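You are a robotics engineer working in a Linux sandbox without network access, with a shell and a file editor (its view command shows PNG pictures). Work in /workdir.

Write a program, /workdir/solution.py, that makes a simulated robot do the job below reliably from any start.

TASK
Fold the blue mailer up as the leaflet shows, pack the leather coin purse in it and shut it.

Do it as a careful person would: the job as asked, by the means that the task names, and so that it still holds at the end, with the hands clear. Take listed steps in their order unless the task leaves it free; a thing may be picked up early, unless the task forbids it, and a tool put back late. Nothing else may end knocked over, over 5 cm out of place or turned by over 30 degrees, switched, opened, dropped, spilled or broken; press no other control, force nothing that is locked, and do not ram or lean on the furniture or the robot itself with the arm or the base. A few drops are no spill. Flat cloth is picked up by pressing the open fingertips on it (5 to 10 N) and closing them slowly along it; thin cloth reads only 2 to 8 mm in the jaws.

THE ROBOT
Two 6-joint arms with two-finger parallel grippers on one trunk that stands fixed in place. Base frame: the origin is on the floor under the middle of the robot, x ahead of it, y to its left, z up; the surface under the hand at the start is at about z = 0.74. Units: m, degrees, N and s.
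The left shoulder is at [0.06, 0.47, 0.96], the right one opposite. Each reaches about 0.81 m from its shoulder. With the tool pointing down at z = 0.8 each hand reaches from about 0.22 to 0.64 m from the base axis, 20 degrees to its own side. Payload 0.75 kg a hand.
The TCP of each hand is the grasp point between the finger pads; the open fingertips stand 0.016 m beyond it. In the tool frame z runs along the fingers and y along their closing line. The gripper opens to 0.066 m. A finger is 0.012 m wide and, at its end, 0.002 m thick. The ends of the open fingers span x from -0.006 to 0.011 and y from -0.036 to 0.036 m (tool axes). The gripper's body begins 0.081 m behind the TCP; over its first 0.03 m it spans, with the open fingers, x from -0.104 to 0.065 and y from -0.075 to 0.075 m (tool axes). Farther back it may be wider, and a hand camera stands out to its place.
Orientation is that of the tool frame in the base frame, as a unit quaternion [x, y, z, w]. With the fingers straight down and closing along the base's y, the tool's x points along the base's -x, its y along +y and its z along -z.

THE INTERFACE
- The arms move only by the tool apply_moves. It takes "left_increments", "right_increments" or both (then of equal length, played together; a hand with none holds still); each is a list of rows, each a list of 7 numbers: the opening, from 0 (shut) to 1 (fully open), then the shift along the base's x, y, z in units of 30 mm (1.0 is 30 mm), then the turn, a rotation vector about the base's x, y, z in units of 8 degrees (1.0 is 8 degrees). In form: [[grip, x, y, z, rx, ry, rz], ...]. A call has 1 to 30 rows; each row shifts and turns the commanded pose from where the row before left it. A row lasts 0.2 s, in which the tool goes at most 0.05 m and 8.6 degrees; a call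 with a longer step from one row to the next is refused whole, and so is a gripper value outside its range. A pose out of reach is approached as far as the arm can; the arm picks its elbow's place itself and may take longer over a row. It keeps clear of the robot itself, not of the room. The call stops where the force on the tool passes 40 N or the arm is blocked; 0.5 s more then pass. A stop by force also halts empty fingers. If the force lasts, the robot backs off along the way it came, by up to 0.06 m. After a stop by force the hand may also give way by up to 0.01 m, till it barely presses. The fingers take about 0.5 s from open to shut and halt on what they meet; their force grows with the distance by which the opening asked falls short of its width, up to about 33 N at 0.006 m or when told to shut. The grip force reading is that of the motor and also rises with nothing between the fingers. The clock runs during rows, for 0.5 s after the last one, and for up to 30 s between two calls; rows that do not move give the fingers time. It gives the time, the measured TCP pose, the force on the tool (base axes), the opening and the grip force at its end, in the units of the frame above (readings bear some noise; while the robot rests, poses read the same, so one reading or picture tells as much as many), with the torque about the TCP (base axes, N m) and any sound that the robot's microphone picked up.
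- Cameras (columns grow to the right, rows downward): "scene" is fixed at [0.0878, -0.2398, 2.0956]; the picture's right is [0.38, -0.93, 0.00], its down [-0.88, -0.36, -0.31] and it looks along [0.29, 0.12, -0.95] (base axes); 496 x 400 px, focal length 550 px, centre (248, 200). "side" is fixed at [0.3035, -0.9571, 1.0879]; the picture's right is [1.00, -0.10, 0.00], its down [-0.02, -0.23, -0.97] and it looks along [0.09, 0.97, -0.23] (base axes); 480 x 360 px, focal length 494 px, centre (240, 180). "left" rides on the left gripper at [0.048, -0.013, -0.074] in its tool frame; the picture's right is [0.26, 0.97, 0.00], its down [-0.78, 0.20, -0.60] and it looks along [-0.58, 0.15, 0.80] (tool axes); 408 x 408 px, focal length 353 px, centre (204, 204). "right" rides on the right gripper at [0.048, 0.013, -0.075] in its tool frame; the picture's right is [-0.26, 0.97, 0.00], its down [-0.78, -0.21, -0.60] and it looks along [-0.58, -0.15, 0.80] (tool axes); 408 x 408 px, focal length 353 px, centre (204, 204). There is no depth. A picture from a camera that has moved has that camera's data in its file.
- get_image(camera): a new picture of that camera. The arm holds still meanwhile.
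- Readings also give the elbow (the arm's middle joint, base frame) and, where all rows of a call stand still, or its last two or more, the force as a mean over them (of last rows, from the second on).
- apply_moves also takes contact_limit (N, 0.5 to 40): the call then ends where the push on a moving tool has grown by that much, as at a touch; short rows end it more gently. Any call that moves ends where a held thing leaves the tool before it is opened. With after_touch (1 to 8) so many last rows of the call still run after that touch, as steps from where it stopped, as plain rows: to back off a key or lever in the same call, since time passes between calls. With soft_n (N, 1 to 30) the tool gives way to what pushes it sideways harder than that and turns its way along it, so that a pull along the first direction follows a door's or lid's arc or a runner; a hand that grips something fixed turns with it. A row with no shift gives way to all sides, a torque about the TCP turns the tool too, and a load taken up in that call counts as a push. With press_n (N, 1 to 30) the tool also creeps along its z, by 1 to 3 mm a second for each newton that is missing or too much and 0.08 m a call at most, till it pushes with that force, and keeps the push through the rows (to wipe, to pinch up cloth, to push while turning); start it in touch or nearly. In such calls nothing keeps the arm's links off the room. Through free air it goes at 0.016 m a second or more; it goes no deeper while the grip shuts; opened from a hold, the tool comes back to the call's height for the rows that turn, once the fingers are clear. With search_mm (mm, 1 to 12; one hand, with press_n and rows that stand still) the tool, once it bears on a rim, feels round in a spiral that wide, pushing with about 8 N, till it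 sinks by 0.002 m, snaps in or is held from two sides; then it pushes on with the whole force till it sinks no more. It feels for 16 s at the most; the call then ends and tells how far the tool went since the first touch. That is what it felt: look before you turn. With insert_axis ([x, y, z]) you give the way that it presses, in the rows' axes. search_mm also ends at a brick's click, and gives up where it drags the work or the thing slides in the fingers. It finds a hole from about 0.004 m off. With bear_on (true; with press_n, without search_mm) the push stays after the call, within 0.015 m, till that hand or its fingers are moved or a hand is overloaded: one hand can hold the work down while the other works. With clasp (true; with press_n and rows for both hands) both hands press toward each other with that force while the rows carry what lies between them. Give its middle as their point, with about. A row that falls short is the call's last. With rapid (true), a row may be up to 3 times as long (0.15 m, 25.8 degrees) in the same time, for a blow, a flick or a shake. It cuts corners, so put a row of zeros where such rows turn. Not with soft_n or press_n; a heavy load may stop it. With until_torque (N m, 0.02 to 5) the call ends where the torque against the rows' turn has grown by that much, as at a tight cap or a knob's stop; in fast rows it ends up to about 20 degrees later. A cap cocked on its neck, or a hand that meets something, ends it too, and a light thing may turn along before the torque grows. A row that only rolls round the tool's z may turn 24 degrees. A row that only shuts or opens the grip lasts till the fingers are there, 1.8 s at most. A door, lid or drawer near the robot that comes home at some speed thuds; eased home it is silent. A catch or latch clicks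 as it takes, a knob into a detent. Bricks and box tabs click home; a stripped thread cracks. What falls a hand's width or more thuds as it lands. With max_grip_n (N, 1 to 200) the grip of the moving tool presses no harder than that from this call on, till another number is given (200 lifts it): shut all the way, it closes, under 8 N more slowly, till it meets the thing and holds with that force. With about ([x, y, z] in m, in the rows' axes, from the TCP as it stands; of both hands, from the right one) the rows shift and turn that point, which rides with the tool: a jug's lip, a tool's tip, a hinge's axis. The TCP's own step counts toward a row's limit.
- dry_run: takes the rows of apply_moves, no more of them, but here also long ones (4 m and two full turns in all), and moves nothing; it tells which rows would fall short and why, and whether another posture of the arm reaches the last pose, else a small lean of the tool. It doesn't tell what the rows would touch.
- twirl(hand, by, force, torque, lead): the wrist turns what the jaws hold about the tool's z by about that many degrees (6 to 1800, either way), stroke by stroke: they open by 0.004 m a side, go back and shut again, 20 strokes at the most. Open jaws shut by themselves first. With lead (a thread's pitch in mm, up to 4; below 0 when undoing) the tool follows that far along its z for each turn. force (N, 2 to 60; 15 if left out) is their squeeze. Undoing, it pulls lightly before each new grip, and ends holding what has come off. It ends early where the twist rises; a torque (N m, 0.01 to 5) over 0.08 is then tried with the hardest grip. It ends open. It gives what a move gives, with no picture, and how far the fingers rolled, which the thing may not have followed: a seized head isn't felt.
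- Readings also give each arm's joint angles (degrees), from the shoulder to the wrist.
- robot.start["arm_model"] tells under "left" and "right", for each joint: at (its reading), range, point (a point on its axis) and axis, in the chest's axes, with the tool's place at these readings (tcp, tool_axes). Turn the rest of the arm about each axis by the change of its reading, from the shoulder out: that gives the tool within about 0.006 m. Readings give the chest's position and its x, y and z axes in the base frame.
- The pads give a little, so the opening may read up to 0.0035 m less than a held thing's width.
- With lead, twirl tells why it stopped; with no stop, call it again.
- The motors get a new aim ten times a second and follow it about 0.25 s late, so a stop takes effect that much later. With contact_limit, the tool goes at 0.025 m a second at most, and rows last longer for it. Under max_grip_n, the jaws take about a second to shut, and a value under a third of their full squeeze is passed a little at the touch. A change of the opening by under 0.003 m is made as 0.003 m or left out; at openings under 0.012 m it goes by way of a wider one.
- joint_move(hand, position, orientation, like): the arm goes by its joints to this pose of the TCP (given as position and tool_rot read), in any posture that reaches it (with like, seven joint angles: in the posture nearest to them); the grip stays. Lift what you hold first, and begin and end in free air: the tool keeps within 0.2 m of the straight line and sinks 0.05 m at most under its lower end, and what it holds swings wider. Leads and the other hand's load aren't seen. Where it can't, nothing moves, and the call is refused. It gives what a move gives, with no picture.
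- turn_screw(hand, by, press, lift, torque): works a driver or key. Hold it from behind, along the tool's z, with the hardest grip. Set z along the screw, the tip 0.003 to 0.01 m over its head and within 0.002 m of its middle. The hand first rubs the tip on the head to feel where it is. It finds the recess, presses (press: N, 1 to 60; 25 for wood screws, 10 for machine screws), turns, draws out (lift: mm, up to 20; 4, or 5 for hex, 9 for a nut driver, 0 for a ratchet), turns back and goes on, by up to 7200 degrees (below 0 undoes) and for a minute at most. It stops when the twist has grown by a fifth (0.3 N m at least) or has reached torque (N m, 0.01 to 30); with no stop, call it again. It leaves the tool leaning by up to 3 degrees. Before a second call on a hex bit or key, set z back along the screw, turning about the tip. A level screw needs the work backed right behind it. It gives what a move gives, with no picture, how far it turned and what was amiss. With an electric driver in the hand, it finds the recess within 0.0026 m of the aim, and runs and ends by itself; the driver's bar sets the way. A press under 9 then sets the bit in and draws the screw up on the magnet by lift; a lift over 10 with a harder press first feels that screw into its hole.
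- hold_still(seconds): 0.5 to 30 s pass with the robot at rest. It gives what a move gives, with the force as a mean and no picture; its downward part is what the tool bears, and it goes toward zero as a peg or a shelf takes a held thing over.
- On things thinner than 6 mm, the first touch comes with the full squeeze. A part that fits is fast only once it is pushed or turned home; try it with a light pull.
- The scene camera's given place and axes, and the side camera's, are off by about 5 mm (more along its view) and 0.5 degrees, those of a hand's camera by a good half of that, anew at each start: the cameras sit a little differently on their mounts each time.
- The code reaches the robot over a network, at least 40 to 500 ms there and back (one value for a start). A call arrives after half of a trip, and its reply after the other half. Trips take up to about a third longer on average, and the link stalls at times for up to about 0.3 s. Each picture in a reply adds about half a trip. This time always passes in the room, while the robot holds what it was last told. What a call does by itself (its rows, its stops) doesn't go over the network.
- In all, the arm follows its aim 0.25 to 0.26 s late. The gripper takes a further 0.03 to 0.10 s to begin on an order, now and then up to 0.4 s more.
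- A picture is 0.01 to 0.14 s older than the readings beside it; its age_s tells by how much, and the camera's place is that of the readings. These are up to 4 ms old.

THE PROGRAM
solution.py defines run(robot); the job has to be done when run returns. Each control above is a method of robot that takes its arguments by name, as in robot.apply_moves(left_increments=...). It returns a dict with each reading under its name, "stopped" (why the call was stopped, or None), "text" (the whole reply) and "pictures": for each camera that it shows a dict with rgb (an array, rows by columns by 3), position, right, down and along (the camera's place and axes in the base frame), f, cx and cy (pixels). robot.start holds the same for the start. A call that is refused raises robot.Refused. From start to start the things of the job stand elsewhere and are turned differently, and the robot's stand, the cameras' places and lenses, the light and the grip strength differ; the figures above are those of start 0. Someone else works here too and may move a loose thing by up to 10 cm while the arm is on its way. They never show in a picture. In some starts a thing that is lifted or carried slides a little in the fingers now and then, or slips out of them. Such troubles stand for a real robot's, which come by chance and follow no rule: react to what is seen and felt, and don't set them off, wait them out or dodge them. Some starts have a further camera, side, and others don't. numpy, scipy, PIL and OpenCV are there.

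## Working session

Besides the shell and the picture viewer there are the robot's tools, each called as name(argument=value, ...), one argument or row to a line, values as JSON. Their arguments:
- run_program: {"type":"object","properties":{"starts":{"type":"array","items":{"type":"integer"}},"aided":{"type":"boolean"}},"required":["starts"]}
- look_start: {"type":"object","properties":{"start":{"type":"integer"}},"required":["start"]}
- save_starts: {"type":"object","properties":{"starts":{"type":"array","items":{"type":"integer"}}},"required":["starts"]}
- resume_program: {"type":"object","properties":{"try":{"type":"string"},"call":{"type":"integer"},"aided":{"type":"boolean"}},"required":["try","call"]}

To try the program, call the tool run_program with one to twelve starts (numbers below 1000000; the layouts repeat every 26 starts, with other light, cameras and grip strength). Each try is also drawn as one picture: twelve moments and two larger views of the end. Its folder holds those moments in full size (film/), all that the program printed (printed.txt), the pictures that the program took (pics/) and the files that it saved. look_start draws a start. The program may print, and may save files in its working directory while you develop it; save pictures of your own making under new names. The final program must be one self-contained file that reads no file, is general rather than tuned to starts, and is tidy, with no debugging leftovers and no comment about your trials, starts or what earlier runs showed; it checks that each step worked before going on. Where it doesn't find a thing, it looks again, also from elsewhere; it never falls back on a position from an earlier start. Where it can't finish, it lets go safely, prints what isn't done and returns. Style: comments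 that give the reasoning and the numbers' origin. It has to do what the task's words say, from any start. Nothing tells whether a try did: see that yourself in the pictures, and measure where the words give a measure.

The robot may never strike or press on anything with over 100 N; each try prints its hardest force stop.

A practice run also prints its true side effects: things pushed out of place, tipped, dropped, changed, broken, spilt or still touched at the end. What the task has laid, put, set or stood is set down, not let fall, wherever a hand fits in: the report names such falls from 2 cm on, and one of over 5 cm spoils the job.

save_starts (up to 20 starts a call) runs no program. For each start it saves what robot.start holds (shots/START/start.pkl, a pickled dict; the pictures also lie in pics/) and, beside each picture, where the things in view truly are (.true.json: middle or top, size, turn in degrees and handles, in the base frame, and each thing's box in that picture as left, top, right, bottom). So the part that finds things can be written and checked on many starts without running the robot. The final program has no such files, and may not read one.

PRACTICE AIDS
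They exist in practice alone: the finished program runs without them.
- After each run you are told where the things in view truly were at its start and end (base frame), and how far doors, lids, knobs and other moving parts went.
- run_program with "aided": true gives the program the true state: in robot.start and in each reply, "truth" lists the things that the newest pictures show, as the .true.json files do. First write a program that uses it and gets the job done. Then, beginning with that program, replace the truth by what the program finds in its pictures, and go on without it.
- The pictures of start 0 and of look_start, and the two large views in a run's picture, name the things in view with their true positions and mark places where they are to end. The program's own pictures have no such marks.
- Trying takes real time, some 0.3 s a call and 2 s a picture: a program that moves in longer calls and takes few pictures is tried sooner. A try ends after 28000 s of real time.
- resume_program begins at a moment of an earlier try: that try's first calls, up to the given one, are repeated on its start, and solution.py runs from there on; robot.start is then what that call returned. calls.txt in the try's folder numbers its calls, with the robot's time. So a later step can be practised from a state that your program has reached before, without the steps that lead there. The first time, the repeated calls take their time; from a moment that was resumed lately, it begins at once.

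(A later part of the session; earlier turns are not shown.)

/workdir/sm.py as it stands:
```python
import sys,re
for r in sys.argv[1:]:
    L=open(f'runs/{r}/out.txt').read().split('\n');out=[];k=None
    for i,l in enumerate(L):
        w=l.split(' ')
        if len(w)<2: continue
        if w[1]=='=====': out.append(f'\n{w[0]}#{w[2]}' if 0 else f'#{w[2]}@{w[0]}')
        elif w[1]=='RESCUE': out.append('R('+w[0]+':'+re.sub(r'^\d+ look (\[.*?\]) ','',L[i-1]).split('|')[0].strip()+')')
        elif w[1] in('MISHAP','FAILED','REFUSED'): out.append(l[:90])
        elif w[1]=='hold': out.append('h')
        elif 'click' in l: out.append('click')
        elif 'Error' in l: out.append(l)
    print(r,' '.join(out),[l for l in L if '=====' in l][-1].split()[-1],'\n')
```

run_program(
  starts=[1,2,4,6,7,10,11,14],
  aided=true,
)

```text
start 1: the program ran to its end; ended at 1104 s after 511 calls; force stops 0; side effects: none; picture: runs/064_start1/film.png
truly, at the start (base frame, m): blue mailer middle [0.356, 0.167, 0.741], turned -78.0 degrees; leather coin purse middle [0.426, -0.078, 0.752], turned -35.0 degrees; blue mailer inside top [0.36, 0.168, 0.742], turned -78.0 degrees; blue mailer right inner wall middle [0.39, 0.008, 0.741], turned to 0.0 degrees (shut 90.0, open 0.0); blue mailer right wall top middle [0.385, 0.033, 0.741], turned to 0.0 degrees (shut 90.0, open 0.0); blue mailer right outer wall middle [0.379, 0.059, 0.741], turned to -0.0 degrees (shut 90.0, open 0.0); blue mailer right front ear middle [0.306, 0.048, 0.741], turned to -0.0 degrees (shut 90.0, open 0.0); blue mailer right back ear middle [0.45, 0.079, 0.741], turned to 0.0 degrees (shut 90.0, open 0.0); blue mailer left wall top middle [0.328, 0.302, 0.741], turned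 to -0.0 degrees (shut 90.0, open 0.0); blue mailer left inner wall middle [0.323, 0.327, 0.741], turned to 0.0 degrees (shut 90.0, open 0.0); blue mailer left outer wall middle [0.334, 0.276, 0.741], turned to -0.0 degrees (shut 90.0, open 0.0); blue mailer front wall middle [0.283, 0.152, 0.741], turned to 0.0 degrees (shut 90.0, open 0.0); blue mailer left front ear middle [0.263, 0.256, 0.741], turned to -0.0 degrees (shut 90.0, open 0.0); blue mailer left back ear middle [0.406, 0.286, 0.741], turned to 0.0 degrees (shut 90.0, open 0.0); blue mailer right lid wing middle [0.523, 0.106, 0.741], turned to 0.0 degrees (shut 90.0, open 0.0); blue mailer back wall middle [0.43, 0.183, 0.741], turned to -0.0 degrees (shut 90.0, open 0.0)
truly, at the end (base frame, m): blue mailer middle [0.402, 0.0, 0.741], turned -90.0 degrees; leather coin purse middle [0.403, -0.002, 0.754], turned -90.0 degrees; blue mailer inside top [0.406, 0.0, 0.742], turned -90.0 degrees; blue mailer left wall top middle [0.401, 0.084, 0.789], turned to 94.2 degrees (shut 90.0, open 0.0); blue mailer right wall top middle [0.402, -0.085, 0.789], turned to 83.9 degrees (shut 90.0, open 0.0); blue mailer left front ear middle [0.371, 0.084, 0.764], turned to 89.4 degrees (shut 90.0, open 0.0); blue mailer right front ear middle [0.373, -0.085, 0.764], turned to 89.4 degrees (shut 90.0, open 0.0); blue mailer left outer wall middle [0.401, 0.087, 0.765], turned to 89.4 degrees (shut 90.0, open 0.0); blue mailer right outer wall middle [0.402, -0.088, 0.765], turned to 89.4 degrees (shut 90.0, open 0.0); blue mailer left inner wall middle [0.401, 0.081, 0.765], turned to 84.9 degrees (shut 90.0, open 0.0); blue mailer left lid wing middle [0.401, 0.075, 0.77], turned to 94.8 degrees (shut 90.0, open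 0.0); blue mailer right inner wall middle [0.402, -0.082, 0.766], turned to 95.2 degrees (shut 90.0, open 0.0); blue mailer right lid wing middle [0.402, -0.076, 0.77], turned to 94.1 degrees (shut 90.0, open 0.0); blue mailer left back ear middle [0.43, 0.084, 0.763], turned to 89.4 degrees (shut 90.0, open 0.0); blue mailer right back ear middle [0.431, -0.085, 0.763], turned to 89.4 degrees (shut 90.0, open 0.0); blue mailer lid middle [0.402, 0.0, 0.787], turned to 91.3 degrees (shut 90.0, open 0.0)
truly, parts that move: blue mailer right inner wall turns from 90 (shut) to 0 (open) degrees: 0 at the start, 0 to 109.1 on the way, 95.2 at the end; blue mailer right wall top turns from 90 (shut) to 0 (open) degrees: 0 at the start, -0.1 to 101.3 on the way, 83.9 at the end; blue mailer right outer wall turns from 90 (shut) to 0 (open) degrees: -0 at the start, -0.1 to 90.8 on the way, 89.4 at the end; blue mailer right front ear turns from 90 (shut) to 0 (open) degrees: -0 at the start, -12.3 to 150.9 on the way, 89.4 at the end; blue mailer right back ear turns from 90 (shut) to 0 (open) degrees: 0 at the start, -10.8 to 149.4 on the way, 89.4 at the end; blue mailer left wall top turns from 90 (shut) to 0 (open) degrees: -0 at the start, -0.2 to 100 on the way, 94.2 at the end; blue mailer left inner wall turns from 90 (shut) to 0 (open) degrees: 0 at the start, -1.4 to 109.4 on the way, 84.9 at the end; blue mailer left outer wall turns from 90 (shut) to 0 (open) degrees: -0 at the start, -0 to 90.6 on the way, 89.4 at the end

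start 2: the program ran to its end; ended at 839 s after 370 calls; force stops 0; side effects: none; picture: runs/064_start2/film.png
truly, at the start (base frame, m): blue mailer middle [0.253, 0.078, 0.741], turned -114.0 degrees; leather coin purse middle [0.406, -0.181, 0.752], turned -93.0 degrees; blue mailer inside top [0.256, 0.077, 0.742], turned -114.0 degrees; blue mailer left outer wall middle [0.297, 0.18, 0.741], turned to -0.0 degrees (shut 90.0, open 0.0); blue mailer left wall top middle [0.308, 0.204, 0.741], turned to -0.0 degrees (shut 90.0, open 0.0); blue mailer left inner wall middle [0.318, 0.228, 0.741], turned to 0.0 degrees (shut 90.0, open 0.0); blue mailer left back ear middle [0.363, 0.146, 0.741], turned to 0.0 degrees (shut 90.0, open 0.0); blue mailer left front ear middle [0.228, 0.205, 0.741], turned to -0.0 degrees (shut 90.0, open 0.0); blue mailer right back ear middle [0.278, -0.048, 0.741], turned to 0.0 degrees (shut 90.0, open 0.0); blue mailer right inner wall middle [0.187, -0.071, 0.741], turned to 0.0 degrees (shut 90.0, open 0.0); blue mailer back wall middle [0.322, 0.048, 0.741], turned to -0.0 degrees (shut 90.0, open 0.0); blue mailer right wall top middle [0.198, -0.048, 0.741], turned to -0.0 degrees (shut 90.0, open 0.0); blue mailer right lid wing middle [0.353, -0.068, 0.741], turned to 0.0 degrees (shut 90.0, open 0.0); blue mailer right outer wall middle [0.208, -0.023, 0.741], turned to -0.0 degrees (shut 90.0, open 0.0); blue mailer left lid wing middle [0.428, 0.105, 0.741], turned to 0.0 degrees (shut 90.0, open 0.0); blue mailer front wall middle [0.184, 0.108, 0.741], turned to 0.0 degrees (shut 90.0, open 0.0)
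truly, at the end (base frame, m): blue mailer middle [0.42, 0.002, 0.741], turned -85.0 degrees; leather coin purse middle [0.507, -0.331, 0.752], turned -91.0 degrees; blue mailer inside top [0.424, 0.003, 0.742], turned -85.0 degrees; blue mailer right inner wall middle [0.431, -0.13, 0.801], turned to 1.1 degrees (shut 90.0, open 0.0); blue mailer left inner wall middle [0.409, 0.131, 0.803], turned to 6.1 degrees (shut 90.0, open 0.0); blue mailer right wall top middle [0.43, -0.119, 0.778], turned to 16.6 degrees (shut 90.0, open 0.0); blue mailer left lid wing middle [0.521, 0.106, 0.821], turned to 0.3 degrees (shut 90.0, open 0.0); blue mailer left wall top middle [0.41, 0.122, 0.779], turned to 15.6 degrees (shut 90.0, open 0.0); blue mailer right outer wall middle [0.429, -0.101, 0.758], turned to 45.9 degrees (shut 90.0, open 0.0); blue mailer right lid wing middle [0.537, -0.082, 0.821], turned to -0.0 degrees (shut 90.0, open 0.0); blue mailer right front ear middle [0.389, -0.087, 0.77], turned to 83.9 degrees (shut 90.0, open 0.0); blue mailer right back ear middle [0.476, -0.083, 0.772], turned to 75.9 degrees (shut 90.0, open 0.0); blue mailer left back ear middle [0.46, 0.093, 0.772], turned to 83.4 degrees (shut 90.0, open 0.0); blue mailer left outer wall middle [0.411, 0.105, 0.759], turned to 47.9 degrees (shut 90.0, open 0.0); blue mailer left front ear middle [0.374, 0.085, 0.77], turned to 84.6 degrees (shut 90.0, open 0.0); mailer leaflet middle [0.683, 0.205, 0.873], turned -97.0 degrees
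truly, parts that move: blue mailer left outer wall turns from 90 (shut) to 0 (open) degrees: -0 at the start, -2 to 90.7 on the way, 47.9 at the end; blue mailer left wall top turns from 90 (shut) to 0 (open) degrees: -0 at the start, -0.7 to 33.2 on the way, 15.6 at the end; blue mailer left inner wall turns from 90 (shut) to 0 (open) degrees: 0 at the start, -0.5 to 14.7 on the way, 6.1 at the end; blue mailer left back ear turns from 90 (shut) to 0 (open) degrees: 0 at the start, -11.4 to 150.1 on the way, 83.4 at the end; blue mailer left front ear turns from 90 (shut) to 0 (open) degrees: -0 at the start, -13 to 142.5 on the way, 84.6 at the end; blue mailer right back ear turns from 90 (shut) to 0 (open) degrees: 0 at the start, -11.4 to 128.2 on the way, 75.9 at the end; blue mailer right inner wall turns from 90 (shut) to 0 (open) degrees: 0 at the start, 0 to 14.4 on the way, 1.1 at the end; blue mailer back wall turns from 90 (shut) to 0 (open) degrees: -0 at the start, -0 to 85.7 on the way, 51.9 at the end
While getting the left wall rolled and locked: the right hand could not reach
While getting the left wall rolled and locked: the right hand could not reach
While getting the left wall rolled and locked: the left fingers did not shut on the card
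While getting the left wall rolled and locked: the right hand could not reach

start 4: the program ran to its end; ended at 813 s after 402 calls; force stops 3, the hardest at 40 N; side effects: none; picture: runs/064_start4/film.png
truly, at the start (base frame, m): blue mailer middle [0.264, 0.137, 0.741], turned -106.0 degrees; leather coin purse middle [0.351, -0.083, 0.752], turned 165.0 degrees; blue mailer inside top [0.267, 0.136, 0.742], turned -106.0 degrees; blue mailer right lid wing middle [0.383, 0.006, 0.741], turned to 0.0 degrees (shut 90.0, open 0.0); blue mailer right back ear middle [0.306, 0.015, 0.741], turned to 0.0 degrees (shut 90.0, open 0.0); blue mailer right inner wall middle [0.219, -0.02, 0.741], turned to 0.0 degrees (shut 90.0, open 0.0); blue mailer right wall top middle [0.226, 0.005, 0.741], turned to 0.0 degrees (shut 90.0, open 0.0); blue mailer left inner wall middle [0.308, 0.295, 0.741], turned to 0.0 degrees (shut 90.0, open 0.0); blue mailer right outer wall middle [0.233, 0.03, 0.741], turned to -0.0 degrees (shut 90.0, open 0.0); blue mailer left wall top middle [0.301, 0.27, 0.741], turned to -0.0 degrees (shut 90.0, open 0.0); blue mailer left outer wall middle [0.294, 0.244, 0.741], turned to -0.0 degrees (shut 90.0, open 0.0); blue mailer lid middle [0.407, 0.097, 0.741], turned to -0.0 degrees (shut 90.0, open 0.0); blue mailer left back ear middle [0.363, 0.219, 0.741], turned to 0.0 degrees (shut 90.0, open 0.0); blue mailer back wall middle [0.336, 0.117, 0.741], turned to -0.0 degrees (shut 90.0, open 0.0); blue mailer tuck flap middle [0.474, 0.078, 0.741], turned to -0.0 degrees (shut 90.0, open 0.0); blue mailer left front ear middle [0.222, 0.259, 0.741], turned to -0.0 degrees (shut 90.0, open 0.0)
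truly, at the end (base frame, m): blue mailer middle [0.393, -0.025, 0.741], turned -88.0 degrees; leather coin purse middle [0.496, -0.339, 0.752], turned 90.0 degrees; blue mailer inside top [0.397, -0.025, 0.742], turned -88.0 degrees; blue mailer right inner wall middle [0.397, -0.156, 0.803], turned to 1.4 degrees (shut 90.0, open 0.0); blue mailer right wall top middle [0.397, -0.146, 0.779], turned to 19.6 degrees (shut 90.0, open 0.0); blue mailer right lid wing middle [0.461, -0.117, 0.839], turned to 1.0 degrees (shut 90.0, open 0.0); blue mailer left wall top middle [0.389, 0.089, 0.783], turned to 47.9 degrees (shut 90.0, open 0.0); blue mailer left lid wing middle [0.454, 0.071, 0.839], turned to 0.3 degrees (shut 90.0, open 0.0); blue mailer left inner wall middle [0.389, 0.067, 0.794], turned to 57.2 degrees (shut 90.0, open 0.0); blue mailer right outer wall middle [0.396, -0.129, 0.759], turned to 46.8 degrees (shut 90.0, open 0.0); blue mailer right front ear middle [0.362, -0.113, 0.767], turned to 83.4 degrees (shut 90.0, open 0.0); blue mailer left outer wall middle [0.389, 0.076, 0.761], turned to 53.9 degrees (shut 90.0, open 0.0); blue mailer right back ear middle [0.428, -0.109, 0.766], turned to 86.8 degrees (shut 90.0, open 0.0); blue mailer left front ear middle [0.356, 0.061, 0.767], turned to 81.2 degrees (shut 90.0, open 0.0); blue mailer left back ear middle [0.422, 0.058, 0.766], turned to 94.5 degrees (shut 90.0, open 0.0); blue mailer tuck flap middle [0.467, -0.023, 0.907], turned to 0.5 degrees (shut 90.0, open 0.0)
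truly, parts that move: blue mailer right lid wing turns from 90 (shut) to 0 (open) degrees: 0 at the start, 0 to 1 on the way, 1 at the end; blue mailer right back ear turns from 90 (shut) to 0 (open) degrees: 0 at the start, -11.9 to 146.4 on the way, 86.8 at the end; blue mailer right inner wall turns from 90 (shut) to 0 (open) degrees: 0 at the start, 0 to 13.8 on the way, 1.4 at the end; blue mailer right wall top turns from 90 (shut) to 0 (open) degrees: 0 at the start, -0.1 to 41.9 on the way, 19.6 at the end; blue mailer left inner wall turns from 90 (shut) to 0 (open) degrees: 0 at the start, -0.9 to 109.5 on the way, 57.2 at the end; blue mailer right outer wall turns from 90 (shut) to 0 (open) degrees: -0 at the start, -0.1 to 90.9 on the way, 46.8 at the end; blue mailer left wall top turns from 90 (shut) to 0 (open) degrees: -0 at the start, -0.1 to 95.1 on the way, 47.9 at the end; blue mailer left outer wall turns from 90 (shut) to 0 (open) degrees: -0 at the start, -0 to 94 on the way, 53.9 at the end
While getting the left wall rolled and locked: the move was stopped in row 2 (left hand): the force on the tool passed its limit at 40 N (the readings are from after the stop); the commanded pose is now the measured one
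While getting the left wall rolled and locked: the move was stopped in row 2 (left hand): the force on the tool passed its limit at 40 N (the readings are from after the stop); the commanded pose is now the measured one
While getting the left wall rolled and locked: the move was stopped in row 2 (left hand): the force on the tool passed its limit at 40 N (the readings are from after the stop); the commanded pose is now the measured one

start 6: the program ran to its end; ended at 1265 s after 518 calls; force stops 0; side effects: none; picture: runs/064_start6/film.png
truly, at the start (base frame, m): blue mailer middle [0.267, 0.173, 0.741], turned -74.0 degrees; leather coin purse middle [0.417, -0.061, 0.752], turned 106.0 degrees; blue mailer inside top [0.271, 0.174, 0.742], turned -74.0 degrees; blue mailer right inner wall middle [0.312, 0.016, 0.741], turned to 0.0 degrees (shut 90.0, open 0.0); blue mailer right wall top middle [0.305, 0.04, 0.741], turned to -0.0 degrees (shut 90.0, open 0.0); blue mailer right outer wall middle [0.298, 0.066, 0.741], turned to -0.0 degrees (shut 90.0, open 0.0); blue mailer right back ear middle [0.367, 0.091, 0.741], turned to 0.0 degrees (shut 90.0, open 0.0); blue mailer right front ear middle [0.226, 0.05, 0.741], turned to -0.0 degrees (shut 90.0, open 0.0); blue mailer left lid wing middle [0.385, 0.305, 0.741], turned to 0.0 degrees (shut 90.0, open 0.0); blue mailer left back ear middle [0.308, 0.295, 0.741], turned to 0.0 degrees (shut 90.0, open 0.0); blue mailer right lid wing middle [0.438, 0.124, 0.741], turned to 0.0 degrees (shut 90.0, open 0.0); blue mailer left wall top middle [0.229, 0.305, 0.741], turned to 0.0 degrees (shut 90.0, open 0.0); blue mailer left outer wall middle [0.236, 0.279, 0.741], turned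 to -0.0 degrees (shut 90.0, open 0.0); blue mailer left inner wall middle [0.222, 0.33, 0.741], turned to 0.0 degrees (shut 90.0, open 0.0); blue mailer lid middle [0.41, 0.214, 0.741], turned to -0.0 degrees (shut 90.0, open 0.0); blue mailer back wall middle [0.339, 0.193, 0.741], turned to -0.0 degrees (shut 90.0, open 0.0)
truly, at the end (base frame, m): blue mailer middle [0.401, 0.005, 0.741], turned -88.0 degrees; leather coin purse middle [0.402, 0.002, 0.754], turned 91.0 degrees; blue mailer inside top [0.405, 0.005, 0.742], turned -88.0 degrees; blue mailer left wall top middle [0.398, 0.089, 0.789], turned to 84.3 degrees (shut 90.0, open 0.0); blue mailer right wall top middle [0.403, -0.08, 0.789], turned to 85.0 degrees (shut 90.0, open 0.0); blue mailer left front ear middle [0.369, 0.088, 0.764], turned to 89.4 degrees (shut 90.0, open 0.0); blue mailer right front ear middle [0.374, -0.08, 0.764], turned to 89.4 degrees (shut 90.0, open 0.0); blue mailer left outer wall middle [0.398, 0.092, 0.765], turned to 89.4 degrees (shut 90.0, open 0.0); blue mailer left inner wall middle [0.399, 0.086, 0.766], turned to 94.8 degrees (shut 90.0, open 0.0); blue mailer right outer wall middle [0.404, -0.082, 0.765], turned to 89.4 degrees (shut 90.0, open 0.0); blue mailer left lid wing middle [0.398, 0.081, 0.77], turned to 93.6 degrees (shut 90.0, open 0.0); blue mailer right inner wall middle [0.403, -0.076, 0.766], turned to 94.1 degrees (shut 90.0, open 0.0); blue mailer right lid wing middle [0.403, -0.072, 0.769], turned to 93.0 degrees (shut 90.0, open 0.0); blue mailer left back ear middle [0.427, 0.09, 0.763], turned to 89.4 degrees (shut 90.0, open 0.0); blue mailer right back ear middle [0.432, -0.079, 0.763], turned to 89.4 degrees (shut 90.0, open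 0.0); blue mailer lid middle [0.401, 0.005, 0.787], turned to 91.4 degrees (shut 90.0, open 0.0)
truly, parts that move: blue mailer right inner wall turns from 90 (shut) to 0 (open) degrees: 0 at the start, 0 to 108.6 on the way, 94.1 at the end; blue mailer right wall top turns from 90 (shut) to 0 (open) degrees: -0 at the start, -0.1 to 101.3 on the way, 85 at the end; blue mailer right outer wall turns from 90 (shut) to 0 (open) degrees: -0 at the start, -0.1 to 90.5 on the way, 89.4 at the end; blue mailer right back ear turns from 90 (shut) to 0 (open) degrees: 0 at the start, -12.4 to 148.8 on the way, 89.4 at the end; blue mailer right front ear turns from 90 (shut) to 0 (open) degrees: -0 at the start, -11.6 to 148.9 on the way, 89.4 at the end; blue mailer left lid wing turns from 90 (shut) to 0 (open) degrees: 0 at the start, -0.2 to 158.8 on the way, 93.6 at the end; blue mailer left back ear turns from 90 (shut) to 0 (open) degrees: 0 at the start, -12.4 to 148.7 on the way, 89.4 at the end; blue mailer right lid wing turns from 90 (shut) to 0 (open) degrees: 0 at the start, -16.3 to 158.4 on the way, 93 at the end

start 7: the program ran to its end; ended at 1038 s after 514 calls; force stops 0; side effects: none; picture: runs/064_start7/film.png
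truly, at the start (base frame, m): blue mailer middle [0.302, 0.035, 0.741], turned -106.0 degrees; leather coin purse middle [0.328, -0.228, 0.752], turned -138.0 degrees; blue mailer inside top [0.306, 0.034, 0.742], turned -106.0 degrees; blue mailer right inner wall middle [0.258, -0.123, 0.741], turned to 0.0 degrees (shut 90.0, open 0.0); blue mailer right back ear middle [0.344, -0.087, 0.741], turned to 0.0 degrees (shut 90.0, open 0.0); blue mailer right wall top middle [0.265, -0.098, 0.741], turned to -0.0 degrees (shut 90.0, open 0.0); blue mailer right outer wall middle [0.272, -0.072, 0.741], turned to -0.0 degrees (shut 90.0, open 0.0); blue mailer right lid wing middle [0.421, -0.096, 0.741], turned to 0.0 degrees (shut 90.0, open 0.0); blue mailer front wall middle [0.23, 0.055, 0.741], turned to 0.0 degrees (shut 90.0, open 0.0); blue mailer right front ear middle [0.203, -0.048, 0.741], turned to -0.0 degrees (shut 90.0, open 0.0); blue mailer left outer wall middle [0.332, 0.142, 0.741], turned to -0.0 degrees (shut 90.0, open 0.0); blue mailer left front ear middle [0.26, 0.157, 0.741], turned to -0.0 degrees (shut 90.0, open 0.0); blue mailer back wall middle [0.374, 0.015, 0.741], turned to -0.0 degrees (shut 90.0, open 0.0); blue mailer left wall top middle [0.339, 0.167, 0.741], turned to -0.0 degrees (shut 90.0, open 0.0); blue mailer left back ear middle [0.401, 0.117, 0.741], turned to 0.0 degrees (shut 90.0, open 0.0); blue mailer lid middle [0.445, -0.005, 0.741], turned to -0.0 degrees (shut 90.0, open 0.0)
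truly, at the end (base frame, m): blue mailer middle [0.414, 0.009, 0.741], turned -87.0 degrees; leather coin purse middle [0.416, 0.015, 0.754], turned -87.0 degrees; blue mailer inside top [0.418, 0.01, 0.742], turned -87.0 degrees; blue mailer left wall top middle [0.409, 0.094, 0.789], turned to 90.3 degrees (shut 90.0, open 0.0); blue mailer right wall top middle [0.418, -0.075, 0.789], turned to 86.4 degrees (shut 90.0, open 0.0); blue mailer left front ear middle [0.38, 0.092, 0.764], turned to 89.4 degrees (shut 90.0, open 0.0); blue mailer left outer wall middle [0.409, 0.097, 0.765], turned to 89.4 degrees (shut 90.0, open 0.0); blue mailer left inner wall middle [0.41, 0.09, 0.766], turned to 88.9 degrees (shut 90.0, open 0.0); blue mailer left lid wing middle [0.409, 0.085, 0.77], turned to 93.5 degrees (shut 90.0, open 0.0); blue mailer right outer wall middle [0.418, -0.078, 0.765], turned to 89.4 degrees (shut 90.0, open 0.0); blue mailer right inner wall middle [0.418, -0.072, 0.766], turned to 92.8 degrees (shut 90.0, open 0.0); blue mailer right lid wing middle [0.417, -0.066, 0.77], turned to 94.8 degrees (shut 90.0, open 0.0); blue mailer left back ear middle [0.438, 0.095, 0.763], turned to 89.4 degrees (shut 90.0, open 0.0); blue mailer right back ear middle [0.447, -0.073, 0.763], turned to 89.4 degrees (shut 90.0, open 0.0); blue mailer lid middle [0.414, 0.009, 0.787], turned to 91.4 degrees (shut 90.0, open 0.0); blue mailer front wall middle [0.362, 0.007, 0.765], turned to 89.5 degrees (shut 90.0, open 0.0)
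truly, parts that move: blue mailer right inner wall turns from 90 (shut) to 0 (open) degrees: 0 at the start, 0 to 109.7 on the way, 92.8 at the end; blue mailer right back ear turns from 90 (shut) to 0 (open) degrees: 0 at the start, -9.3 to 147.6 on the way, 89.4 at the end; blue mailer right wall top turns from 90 (shut) to 0 (open) degrees: -0 at the start, -0.1 to 101.2 on the way, 86.4 at the end; blue mailer right outer wall turns from 90 (shut) to 0 (open) degrees: -0 at the start, -0.1 to 90.6 on the way, 89.4 at the end; blue mailer right lid wing turns from 90 (shut) to 0 (open) degrees: 0 at the start, -12.3 to 158.6 on the way, 94.8 at the end; blue mailer front wall turns from 90 (shut) to 0 (open) degrees: 0 at the start, 0 to 143.3 on the way, 89.5 at the end; blue mailer right front ear turns from 90 (shut) to 0 (open) degrees: -0 at the start, -10.4 to 146.7 on the way, 89.4 at the end; blue mailer left outer wall turns from 90 (shut) to 0 (open) degrees: -0 at the start, -0 to 90.8 on the way, 89.4 at the end

start 10: the program ran to its end; ended at 1028 s after 489 calls; force stops 0; side effects: none; picture: runs/064_start10/film.png
truly, at the start (base frame, m): blue mailer middle [0.329, 0.111, 0.741], turned -99.0 degrees; leather coin purse middle [0.419, -0.232, 0.752], turned 66.0 degrees; blue mailer inside top [0.333, 0.111, 0.742], turned -99.0 degrees; blue mailer left outer wall middle [0.346, 0.221, 0.741], turned to -0.0 degrees (shut 90.0, open 0.0); blue mailer left wall top middle [0.351, 0.247, 0.741], turned to -0.0 degrees (shut 90.0, open 0.0); blue mailer left inner wall middle [0.355, 0.273, 0.741], turned to 0.0 degrees (shut 90.0, open 0.0); blue mailer left back ear middle [0.418, 0.204, 0.741], turned to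 0.0 degrees (shut 90.0, open 0.0); blue mailer left front ear middle [0.273, 0.228, 0.741], turned to -0.0 degrees (shut 90.0, open 0.0); blue mailer right inner wall middle [0.303, -0.05, 0.741], turned to 0.0 degrees (shut 90.0, open 0.0); blue mailer right wall top middle [0.307, -0.025, 0.741], turned to -0.0 degrees (shut 90.0, open 0.0); blue mailer back wall middle [0.403, 0.099, 0.741], turned to -0.0 degrees (shut 90.0, open 0.0); blue mailer front wall middle [0.255, 0.123, 0.741], turned to 0.0 degrees (shut 90.0, open 0.0); blue mailer left lid wing middle [0.492, 0.18, 0.741], turned to 0.0 degrees (shut 90.0, open 0.0); blue mailer right outer wall middle [0.311, 0.002, 0.741], turned to -0.0 degrees (shut 90.0, open 0.0); blue mailer right back ear middle [0.384, -0.005, 0.741], turned to 0.0 degrees (shut 90.0, open 0.0); blue mailer right front ear middle [0.239, 0.018, 0.741], turned to -0.0 degrees (shut 90.0, open 0.0)
truly, at the end (base frame, m): blue mailer middle [0.402, -0.001, 0.741], turned -88.0 degrees; leather coin purse middle [0.402, -0.001, 0.754], turned 91.0 degrees; blue mailer inside top [0.406, -0.001, 0.742], turned -88.0 degrees; blue mailer left wall top middle [0.4, 0.084, 0.789], turned to 93.3 degrees (shut 90.0, open 0.0); blue mailer right wall top middle [0.405, -0.085, 0.789], turned to 86.2 degrees (shut 90.0, open 0.0); blue mailer left front ear middle [0.37, 0.083, 0.764], turned to 89.4 degrees (shut 90.0, open 0.0); blue mailer right front ear middle [0.375, -0.086, 0.764], turned to 89.4 degrees (shut 90.0, open 0.0); blue mailer left outer wall middle [0.4, 0.086, 0.765], turned to 89.4 degrees (shut 90.0, open 0.0); blue mailer left inner wall middle [0.4, 0.08, 0.765], turned to 85.9 degrees (shut 90.0, open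 0.0); blue mailer right outer wall middle [0.405, -0.088, 0.765], turned to 89.4 degrees (shut 90.0, open 0.0); blue mailer left lid wing middle [0.4, 0.075, 0.77], turned to 94.9 degrees (shut 90.0, open 0.0); blue mailer right inner wall middle [0.405, -0.082, 0.766], turned to 92.9 degrees (shut 90.0, open 0.0); blue mailer right lid wing middle [0.404, -0.077, 0.77], turned to 93.4 degrees (shut 90.0, open 0.0); blue mailer left back ear middle [0.429, 0.084, 0.763], turned to 89.4 degrees (shut 90.0, open 0.0); blue mailer right back ear middle [0.434, -0.084, 0.763], turned to 89.4 degrees (shut 90.0, open 0.0); blue mailer lid middle [0.403, -0.001, 0.787], turned to 91.4 degrees (shut 90.0, open 0.0)
truly, parts that move: blue mailer left outer wall turns from 90 (shut) to 0 (open) degrees: -0 at the start, -0 to 90.8 on the way, 89.4 at the end; blue mailer left wall top turns from 90 (shut) to 0 (open) degrees: -0 at the start, -0.1 to 99.9 on the way, 93.3 at the end; blue mailer left inner wall turns from 90 (shut) to 0 (open) degrees: 0 at the start, -1.6 to 110 on the way, 85.9 at the end; blue mailer left back ear turns from 90 (shut) to 0 (open) degrees: 0 at the start, -6.6 to 147.2 on the way, 89.4 at the end; blue mailer left front ear turns from 90 (shut) to 0 (open) degrees: -0 at the start, -10.2 to 145.4 on the way, 89.4 at the end; blue mailer right inner wall turns from 90 (shut) to 0 (open) degrees: 0 at the start, 0 to 109.8 on the way, 92.9 at the end; blue mailer right wall top turns from 90 (shut) to 0 (open) degrees: -0 at the start, -0.1 to 101.3 on the way, 86.2 at the end; blue mailer back wall turns from 90 (shut) to 0 (open) degrees: -0 at the start, -0 to 91.6 on the way, 89.4 at the end

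start 11: the program ran to its end; ended at 1112 s after 500 calls; force stops 1, the hardest at 40 N; side effects: none; picture: runs/064_start11/film.png
truly, at the start (base frame, m): blue mailer middle [0.384, 0.115, 0.741], turned -116.0 degrees; leather coin purse middle [0.515, -0.164, 0.752], turned 33.0 degrees; blue mailer inside top [0.387, 0.113, 0.742], turned -116.0 degrees; blue mailer right inner wall middle [0.312, -0.032, 0.741], turned to 0.0 degrees (shut 90.0, open 0.0); blue mailer right wall top middle [0.323, -0.009, 0.741], turned to 0.0 degrees (shut 90.0, open 0.0); blue mailer right back ear middle [0.403, -0.013, 0.741], turned to 0.0 degrees (shut 90.0, open 0.0); blue mailer right outer wall middle [0.335, 0.015, 0.741], turned to -0.0 degrees (shut 90.0, open 0.0); blue mailer right lid wing middle [0.477, -0.036, 0.741], turned to 0.0 degrees (shut 90.0, open 0.0); blue mailer right front ear middle [0.271, 0.051, 0.741], turned to -0.0 degrees (shut 90.0, open 0.0); blue mailer front wall middle [0.317, 0.147, 0.741], turned to 0.0 degrees (shut 90.0, open 0.0); blue mailer left front ear middle [0.364, 0.242, 0.741], turned to -0.0 degrees (shut 90.0, open 0.0); blue mailer back wall middle [0.451, 0.082, 0.741], turned to -0.0 degrees (shut 90.0, open 0.0); blue mailer left outer wall middle [0.432, 0.214, 0.741], turned to -0.0 degrees (shut 90.0, open 0.0); blue mailer lid middle [0.517, 0.049, 0.741], turned to -0.0 degrees (shut 90.0, open 0.0); blue mailer left wall top middle [0.444, 0.238, 0.741], turned to -0.0 degrees (shut 90.0, open 0.0); blue mailer left inner wall middle [0.455, 0.261, 0.741], turned to 0.0 degrees (shut 90.0, open 0.0)
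truly, at the end (base frame, m): blue mailer middle [0.41, -0.006, 0.741], turned -90.0 degrees; leather coin purse middle [0.412, -0.007, 0.755], turned 90.0 degrees; blue mailer inside top [0.414, -0.006, 0.743], turned -90.0 degrees; blue mailer left wall top middle [0.41, 0.079, 0.789], turned to 86.4 degrees (shut 90.0, open 0.0); blue mailer right wall top middle [0.41, -0.09, 0.788], turned to 95.7 degrees (shut 90.0, open 0.0); blue mailer left front ear middle [0.381, 0.079, 0.764], turned to 89.4 degrees (shut 90.0, open 0.0); blue mailer right front ear middle [0.381, -0.09, 0.764], turned to 89.4 degrees (shut 90.0, open 0.0); blue mailer left outer wall middle [0.41, 0.082, 0.765], turned to 89.4 degrees (shut 90.0, open 0.0); blue mailer right outer wall middle [0.41, -0.093, 0.765], turned to 89.4 degrees (shut 90.0, open 0.0); blue mailer left inner wall middle [0.41, 0.075, 0.766], turned to 92.7 degrees (shut 90.0, open 0.0); blue mailer right inner wall middle [0.41, -0.087, 0.765], turned to 83.4 degrees (shut 90.0, open 0.0); blue mailer left lid wing middle [0.41, 0.07, 0.77], turned to 94.5 degrees (shut 90.0, open 0.0); blue mailer right lid wing middle [0.41, -0.081, 0.77], turned to 96.0 degrees (shut 90.0, open 0.0); blue mailer left back ear middle [0.439, 0.079, 0.763], turned to 89.4 degrees (shut 90.0, open 0.0); blue mailer right back ear middle [0.439, -0.09, 0.763], turned to 89.4 degrees (shut 90.0, open 0.0); blue mailer lid middle [0.41, -0.006, 0.787], turned to 91.2 degrees (shut 90.0, open 0.0)
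truly, parts that move: blue mailer right inner wall turns from 90 (shut) to 0 (open) degrees: 0 at the start, 0 to 109 on the way, 83.4 at the end; blue mailer right wall top turns from 90 (shut) to 0 (open) degrees: 0 at the start, -0.1 to 101.3 on the way, 95.7 at the end; blue mailer right back ear turns from 90 (shut) to 0 (open) degrees: 0 at the start, -12.2 to 147.8 on the way, 89.4 at the end; blue mailer right outer wall turns from 90 (shut) to 0 (open) degrees: -0 at the start, -0.1 to 90.5 on the way, 89.4 at the end; blue mailer right lid wing turns from 90 (shut) to 0 (open) degrees: 0 at the start, -15.2 to 160.5 on the way, 96 at the end; blue mailer right front ear turns from 90 (shut) to 0 (open) degrees: -0 at the start, -16.7 to 145.7 on the way, 89.4 at the end; blue mailer front wall turns from 90 (shut) to 0 (open) degrees: 0 at the start, 0 to 145.8 on the way, 89.2 at the end; blue mailer left front ear turns from 90 (shut) to 0 (open) degrees: -0 at the start, -16.7 to 148.5 on the way, 89.4 at the end
While getting the right wall rolled and locked: the move was stopped in row 5 (right hand): the force on the tool passed its limit at 40 N (the readings are from after the stop); the commanded pose is now the measured one

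start 14: the program ran to its end; ended at 1129 s after 503 calls; force stops 0; side effects: none; picture: runs/064_start14/film.png
truly, at the start (base frame, m): blue mailer middle [0.391, 0.17, 0.741], turned -100.0 degrees; leather coin purse middle [0.518, -0.207, 0.752], turned 94.0 degrees; blue mailer inside top [0.395, 0.169, 0.742], turned -100.0 degrees; blue mailer left wall top middle [0.415, 0.305, 0.741], turned to -0.0 degrees (shut 90.0, open 0.0); blue mailer left outer wall middle [0.41, 0.279, 0.741], turned to -0.0 degrees (shut 90.0, open 0.0); blue mailer left inner wall middle [0.419, 0.331, 0.741], turned to 0.0 degrees (shut 90.0, open 0.0); blue mailer left back ear middle [0.482, 0.262, 0.741], turned to 0.0 degrees (shut 90.0, open 0.0); blue mailer left front ear middle [0.337, 0.287, 0.741], turned to -0.0 degrees (shut 90.0, open 0.0); blue mailer right inner wall middle [0.362, 0.009, 0.741], turned to 0.0 degrees (shut 90.0, open 0.0); blue mailer left lid wing middle [0.555, 0.237, 0.741], turned to 0.0 degrees (shut 90.0, open 0.0); blue mailer back wall middle [0.465, 0.157, 0.741], turned to -0.0 degrees (shut 90.0, open 0.0); blue mailer right wall top middle [0.367, 0.034, 0.741], turned to -0.0 degrees (shut 90.0, open 0.0); blue mailer front wall middle [0.317, 0.183, 0.741], turned to 0.0 degrees (shut 90.0, open 0.0); blue mailer right outer wall middle [0.372, 0.06, 0.741], turned to -0.0 degrees (shut 90.0, open 0.0); blue mailer lid middle [0.537, 0.144, 0.741], turned to -0.0 degrees (shut 90.0, open 0.0); blue mailer right front ear middle [0.3, 0.078, 0.741], turned to -0.0 degrees (shut 90.0, open 0.0)
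truly, at the end (base frame, m): blue mailer middle [0.417, -0.002, 0.741], turned -85.0 degrees; leather coin purse middle [0.42, -0.001, 0.754], turned 95.0 degrees; blue mailer inside top [0.421, -0.002, 0.742], turned -85.0 degrees; blue mailer left wall top middle [0.41, 0.082, 0.789], turned to 95.0 degrees (shut 90.0, open 0.0); blue mailer left front ear middle [0.381, 0.08, 0.764], turned to 89.4 degrees (shut 90.0, open 0.0); blue mailer left outer wall middle [0.41, 0.085, 0.765], turned to 89.4 degrees (shut 90.0, open 0.0); blue mailer right wall top middle [0.424, -0.086, 0.789], turned to 87.1 degrees (shut 90.0, open 0.0); blue mailer left inner wall middle [0.41, 0.079, 0.765], turned to 84.1 degrees (shut 90.0, open 0.0); blue mailer left lid wing middle [0.41, 0.074, 0.77], turned to 94.3 degrees (shut 90.0, open 0.0); blue mailer right front ear middle [0.395, -0.089, 0.764], turned to 89.4 degrees (shut 90.0, open 0.0); blue mailer left back ear middle [0.439, 0.084, 0.763], turned to 89.4 degrees (shut 90.0, open 0.0); blue mailer right outer wall middle [0.424, -0.089, 0.765], turned to 89.4 degrees (shut 90.0, open 0.0); blue mailer right inner wall middle [0.424, -0.083, 0.766], turned to 92.0 degrees (shut 90.0, open 0.0); blue mailer right lid wing middle [0.423, -0.078, 0.77], turned to 92.9 degrees (shut 90.0, open 0.0); blue mailer right back ear middle [0.453, -0.084, 0.763], turned to 89.4 degrees (shut 90.0, open 0.0); blue mailer lid middle [0.418, -0.002, 0.787], turned to 91.3 degrees (shut 90.0, open 0.0)
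truly, parts that move: blue mailer left wall top turns from 90 (shut) to 0 (open) degrees: -0 at the start, -0.2 to 100.3 on the way, 95 at the end; blue mailer left outer wall turns from 90 (shut) to 0 (open) degrees: -0 at the start, -0 to 90.5 on the way, 89.4 at the end; blue mailer left inner wall turns from 90 (shut) to 0 (open) degrees: 0 at the start, -1.5 to 109 on the way, 84.1 at the end; blue mailer left back ear turns from 90 (shut) to 0 (open) degrees: 0 at the start, -11.8 to 149 on the way, 89.4 at the end; blue mailer left front ear turns from 90 (shut) to 0 (open) degrees: -0 at the start, -11 to 149.7 on the way, 89.4 at the end; blue mailer right inner wall turns from 90 (shut) to 0 (open) degrees: 0 at the start, 0 to 108.2 on the way, 92 at the end; blue mailer left lid wing turns from 90 (shut) to 0 (open) degrees: 0 at the start, -0.2 to 158.4 on the way, 94.3 at the end; blue mailer back wall turns from 90 (shut) to 0 (open) degrees: -0 at the start, -0 to 91.6 on the way, 89.7 at the end
```

```bash
cd /workdir && python3 sm.py 064_start{1,2,4,6,7,10,11,14}
```

```text
064_start1 #0@57 #1@76 h #2@110 h #3@127 h #4@161 h #5@181 h #6@197 h #7@227 h #8@257 h #9@283 h #10@309 h click #11@341 h click #12@373 h #13@394 h #14@413 h #15@432 h #16@452 h #17@489 h #END@511 t=1103 

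064_start2 #0@55 #1@74 h #2@108 h #3@125 h #4@159 h #5@179 h #6@195 h #7@225 h h #8@276 h #9@302 h #10@328 330 MISHAP the right hand could not reach  340 MISHAP the right hand could not reach  351 MISHAP the left fingers did not shut on the card  361 MISHAP the right hand could not reach  369 FAILED four attempts did not get the left wall rolled and locked t=770 

064_start4 #0@54 #1@73 h #2@107 h #3@124 h #4@158 h #5@178 h #6@194 h #7@224 h #8@254 h #9@280 h #10@306 h h 347 MISHAP the move was stopped in row 2 (left hand): the force on the tool passed its lim h 369 MISHAP the move was stopped in row 2 (left hand): the force on the tool passed its lim h 391 MISHAP the move was stopped in row 2 (left hand): the force on the tool passed its lim 401 FAILED four attempts did not get the left wall rolled and locked t=659 

064_start6 #0@56 #1@76 h #2@119 h #3@136 h #4@170 h #5@190 h #6@206 h #7@236 h #8@266 h #9@292 h #10@318 h click #11@350 h click #12@385 h #13@406 h #14@425 h #15@444 h #16@464 h #17@496 h #END@518 t=1263 

064_start7 #0@53 #1@72 h #2@106 h #3@123 h #4@156 h #5@176 h #6@192 h #7@222 h #8@252 h h #9@304 h #10@330 h click #11@362 h click #12@394 h #13@415 h #14@434 h #15@453 h #16@473 #17@492 h #END@514 t=1038 

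064_start10 #0@57 #1@76 h #2@110 h #3@127 h #4@160 h #5@180 h #6@196 h #7@226 h #8@256 h #9@282 h #10@308 h click #11@337 h click #12@369 h #13@390 h #14@409 h #15@428 h #16@448 #17@467 h #END@489 t=1028 

064_start11 #0@52 #1@71 h #2@105 h #3@122 h #4@156 h #5@176 h #6@192 h #7@222 h #8@252 h #9@278 h #10@304 h click #11@333 h click 349 MISHAP the move was stopped in row 5 (right hand): the force on the tool passed its li h #12@380 h #13@401 h #14@420 h #15@439 h #16@459 #17@478 h #END@500 t=1111 

064_start14 #0@55 #1@80 h #2@123 h #3@140 h #4@174 h #5@194 h #6@210 h #7@240 h #8@270 h #9@296 h #10@322 h click #11@351 h click #12@383 h #13@404 h #14@423 h #15@442 h #16@462 #17@481 h #END@503 t=1128 
```

```bash
cd /workdir && mkdir -p bak/src_064 && cp src/* bak/src_064/; sed -n '/===== 1 /,/===== 11/p' runs/064_start2/out.txt | grep -v "TEXT\|hold " | cut -c1-190 | head -75
```

```text
74 ===== 1 the lid off the table t=134
78 slid l at [-123.2   -5.6    1.2] err [4.2 2.4 0.2] F [-4. -6. 12.] w0.0  | 296 49 -94.6 
78 slid r at [ 36.6 251.7   0.8] err [ 0.7 -2.8 -0.2] F [ 19. -15.  15.] w0.0  | 296 49 -94.6 
83 look [-0.   0.1  0.1]  |  0.4s
88 look [ 0.2  0.1 -0. ]  |  0.3s
92 engaged l at [-71.9 157.2   5.4] err [ 1.2 -0.5  1.1] F [ 0. 11. -7.] w65.9  | 297 51 -94.5 
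93 peeled l at [-68.8 127.2  72.7] err [ 4.2 -8.9 -5.7] F [ 7. 12. -6.] w65.9 back=3 | 297 51 -94.4 
99 engaged l at [-70.9 156.8   6.8] err [ 2.1 -0.7  2.7] F [ 3. 18. -8.] w65.9  | 297 51 -94.5 
101 peeled l at [-74.   69.4 124.7] err [-0.9  2.   1.6] F [ 6. 12. -4.] w65.9 back=59 LW=5 lid=14 | 296 50 -94.4 
108 look [-0.2 -0.3  0.1]  | back=27? LW=1 lid=3 5.6s
108 ===== 2 the back wall up t=205
113 look [ 0.4 -0.1  0.1]  |  0.3s
115 under l at [-67.6 183.   43.9] err [ 0.6  0.7 -0.4] F [ 8. 22. -7.] w0.0  | 294 45 -94.3 
117 folded l at [-67.8 -46.5  53.4] err [0.4 2.1 0.7] F [1. 5. 6.] w0.0 back=141? LBE=-5 lid=21 RBE=-6 | 294 45 -94.2 
118 folded l at [-67.8 -46.5  53.4] err [0.4 2.1 0.7] F [1. 5. 6.] w0.0 back=143? LBE=-11 lid=20 RBE=-11 tuck=-3 | 294 45 -94.1 
125 look [0.  0.1 0.2]  | back=85? LBE=-1 lid=9? RBE=-1 tuck=1 2.1s
125 ===== 3 the front wall creased t=266
129 slid l at [-119.3   94.7    1.4] err [-0.7  1.5  0.4] F [-10. -17.  17.] w0.0 back=54 lid=46? | 405 6 -90.6 
129 slid r at [185.3 160.7   0.4] err [ 3.   0.2 -0.6] F [  6. -13.  15.] w0.0  | 405 6 -90.6 
134 look [-0.1  0.   0.1] back+28 lid-37 tuck+7 |  0.4s
141 look [0.4 0.3 0.1] back+25 lid-34 tuck+10 LBE-4 RBE-4 RW-3 |  0.3s
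145 pinched l at [-64.8  64.8 108.7] err [1.2 5.5 1.8] F [-3. -2.  5.] w2.0 back=64 LW=3 lid=31 | 407 7 -90.7 
146 straight l at [-65.5  96.1 102.1] err [0.5 3.6 4.7] F [ -3. -12.   7.] w1.5 back=75 lid=-16 | 407 7 -90.6 
148 tipped l at [-64.4 -25.6 159.8] err [ 1.6 -0.8 -0.3] F [ 8.  9. -7.] w1.5 back=84 front=36 LW=0 lid=-1 | 397 7 -91.0 36
159 look [-0.3 -0.3  0.1] tuck+6 | back=67? front=14? lid=11? 2.9s
159 ===== 4 the front wall half up t=358
166 look [0.2 0.2 0.1] tuck+3 |  0.4s
168 under l at [-33.4 -76.5   8.3] err [-0.2 -1.  -1.9] F [-12.  -6.   5.] w39.9  | 403 8 -89.8 
169 folded l at [-33.2 -38.8  43. ] err [-0.   2.9 -0.8] F [-12. -12.   4.] w40.0 front=83 | 403 8 -89.8 
170 folded l at [-33.2 -38.8  43. ] err [-0.   2.9 -0.8] F [-12. -12.   4.] w40.0 front=85 | 403 8 -89.8 
179 look [-0.2 -0.1  0. ]  | back=65? front=47? 0.7s
179 ===== 5 the front wall up t=417
184 look [0.4 0.4 0. ]  |  0.2s
186 under l at [-25.4 -87.7  25.9] err [-0.2 -0.6 -0.5] F [-11.  -5.   4.] w0.0  | 401 5 -89.7 
187 folded l at [-26.1 -23.   26.3] err [-0.9  1.  -0.9] F [-15. -12.   9.] w0.0 front=141 LFE=-4 RFE=-6 | 401 5 -89.8 
188 folded l at [-26.1 -23.   26.3] err [-0.9  1.  -0.9] F [-15. -12.   9.] w0.0 front=144 LFE=-13 RFE=-13 | 402 5 -90.1 
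195 look [-0.5 -0.   0.1]  | front=86? LFE=-0 RFE=-0 0.8s
195 ===== 6 the left ears in t=465
201 look [-0.1  0.5 -0. ]  |  0.3s
203 swept l at [-93.8 -49.1   9.1] err [-1.  -1.4 -2.7] F [-7. -7.  6.] w44.0 LFE=76 | 401 -0 -89.8 
204 squeezed l at [-72.5 -45.8  21. ] err [-2.1  0.6 -3. ] F [1. 2. 5.] w12.3 LFE=142 | 402 -1 -90.4 
205 squeezed l at [-72.5 -45.8  21. ] err [-2.1  0.6 -3. ] F [1. 2. 5.] w12.3  | 402 -1 -90.4 
210 look [0.  0.5 0.1] LFE+4 | LFE=85 0.6s
212 swept l at [-93.6  55.1  20.5] err [-0.6  1.1 -0.4] F [-5. -8.  6.] w44.0 back=72 LBE=78 | 402 -1 -90.2 
213 squeezed l at [-73.5  58.8  24.8] err [-3.1  3.3 -1.5] F [ -8. -11.   6.] w9.9 back=76 LBE=148 lid=6 | 404 -2 -91.5 
214 squeezed l at [-73.5  58.8  24.8] err [-3.1  3.3 -1.5] F [ -8. -11.   6.] w9.9 LBE=150 | 403 -2 -91.4 
219 look [-0.3  0.3  0.1] LFE+4 LBE+4 | back=67 LBE=84 1.0s
225 look [-0.7 -0.1  0.1] LFE+4 LBE+3 | front=86? 0.4s
225 ===== 7 the right ears in t=541
231 look [-1.  -0.6  0.1] LFE+4 |  0.3s
233 swept r at [ 93.  -47.6  10.6] err [ 0.3  0.  -1.2] F [ 7. -7.  6.] w43.8 RFE=78 | 404 -2 -90.8 
234 squeezed r at [ 72.3 -45.1  21.7] err [ 1.9  1.3 -2.3] F [-2.  3.  4.] w12.2 RFE=142 | 405 -1 -90.2 
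235 squeezed r at [ 72.3 -45.1  21.7] err [ 1.9  1.3 -2.3] F [-2.  3.  4.] w12.2  | 405 -1 -90.2 
240 look [-1.3 -0.7  0.2] LFE+4 | RFE=84 RT=2? 0.7s
242 swept r at [94.2 54.3 18.9] err [ 1.2  0.8 -1.5] F [ 6. -9.  7.] w44.0 back=71 RBE=76 | 405 -1 -90.3 
243 squeezed r at [77.1 58.7 22.8] err [ 6.8  3.8 -3.5] F [ 11. -10.   7.] w12.3 back=77 lid=5 RBE=100 | 408 3 -87.5 1
244 squeezed r at [77.1 58.7 22.8] err [ 6.8  3.8 -3.5] F [ 11. -10.   7.] w12.3 back=75 | 408 3 -87.1 2
249 look [-1.1 -0.6  0.2] LFE+4 | back=66 RBE=59 1.8s
255 look [-0.6 -0.4  0.1] LFE+3 | front=87? 0.4s
261 look [-0.8 -0.7  0.2] LFE+3 |  0.3s
263 swept r at [93.2 53.7 19.1] err [ 0.8  0.5 -1.2] F [  5. -11.   6.] w44.0 RBE=79 | 409 1 -88.1 
264 squeezed r at [70.5 53.7 25.1] err [ 0.1 -0.7 -1.2] F [  6. -12.   7.] w11.8 back=48 RBE=128 | 411 3 -86.9 
265 squeezed r at [70.5 53.7 25.1] err [ 0.1 -0.7 -1.2] F [  6. -12.   7.] w11.8 back=45 | 411 3 -86.9 
270 look [-1.  -1.   0.1] LFE+3 | back=47 RBE=76 0.8s
276 look [-0.5 -0.5  0.1]  | front=87? 0.4s
276 ===== 8 the left wall up t=660
282 look [-0.3  0.3 -0.1]  |  0.3s
286 engaged l at [-150.9  -22.7    2.3] err [0.1 0.3 0.2] F [-19. -10.   7.] w65.9  | 412 3 -86.6 
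287 peeled l at [-121.1  -24.9   60.9] err [ 3.6 -1.9 -0.4] F [-4. -2. -6.] w65.8  | 413 3 -86.9 
293 engaged l at [-150.6  -21.7    2.4] err [0.4 1.3 0.2] F [-16.  -7.   8.] w65.9  | 413 3 -86.9 
294 peeled l at [-137.5  -22.5   43. ] err [ 1.1  0.5 -1.1] F [-7.  1. -7.] w65.9 LI=15 LO=8 LT=22 | 413 3 -86.9 
295 up l at [-51.1 -16.6  68.8] err [-2.6  1.4 -1.7] F [-15.  -9.   3.] w50.4 back=48 LBE=96 LFE=91 LI=13 LO=91 LT=33 | 413 3 -86.9 
302 look [-0.6 -0.5  0.1]  | front=87? LBE=84 LFE=85 LI=6 LO=47 LT=16 1.5s
302 ===== 9 the right wall up t=713
308 look [-0.9 -1.   0.3]  |  0.3s
```

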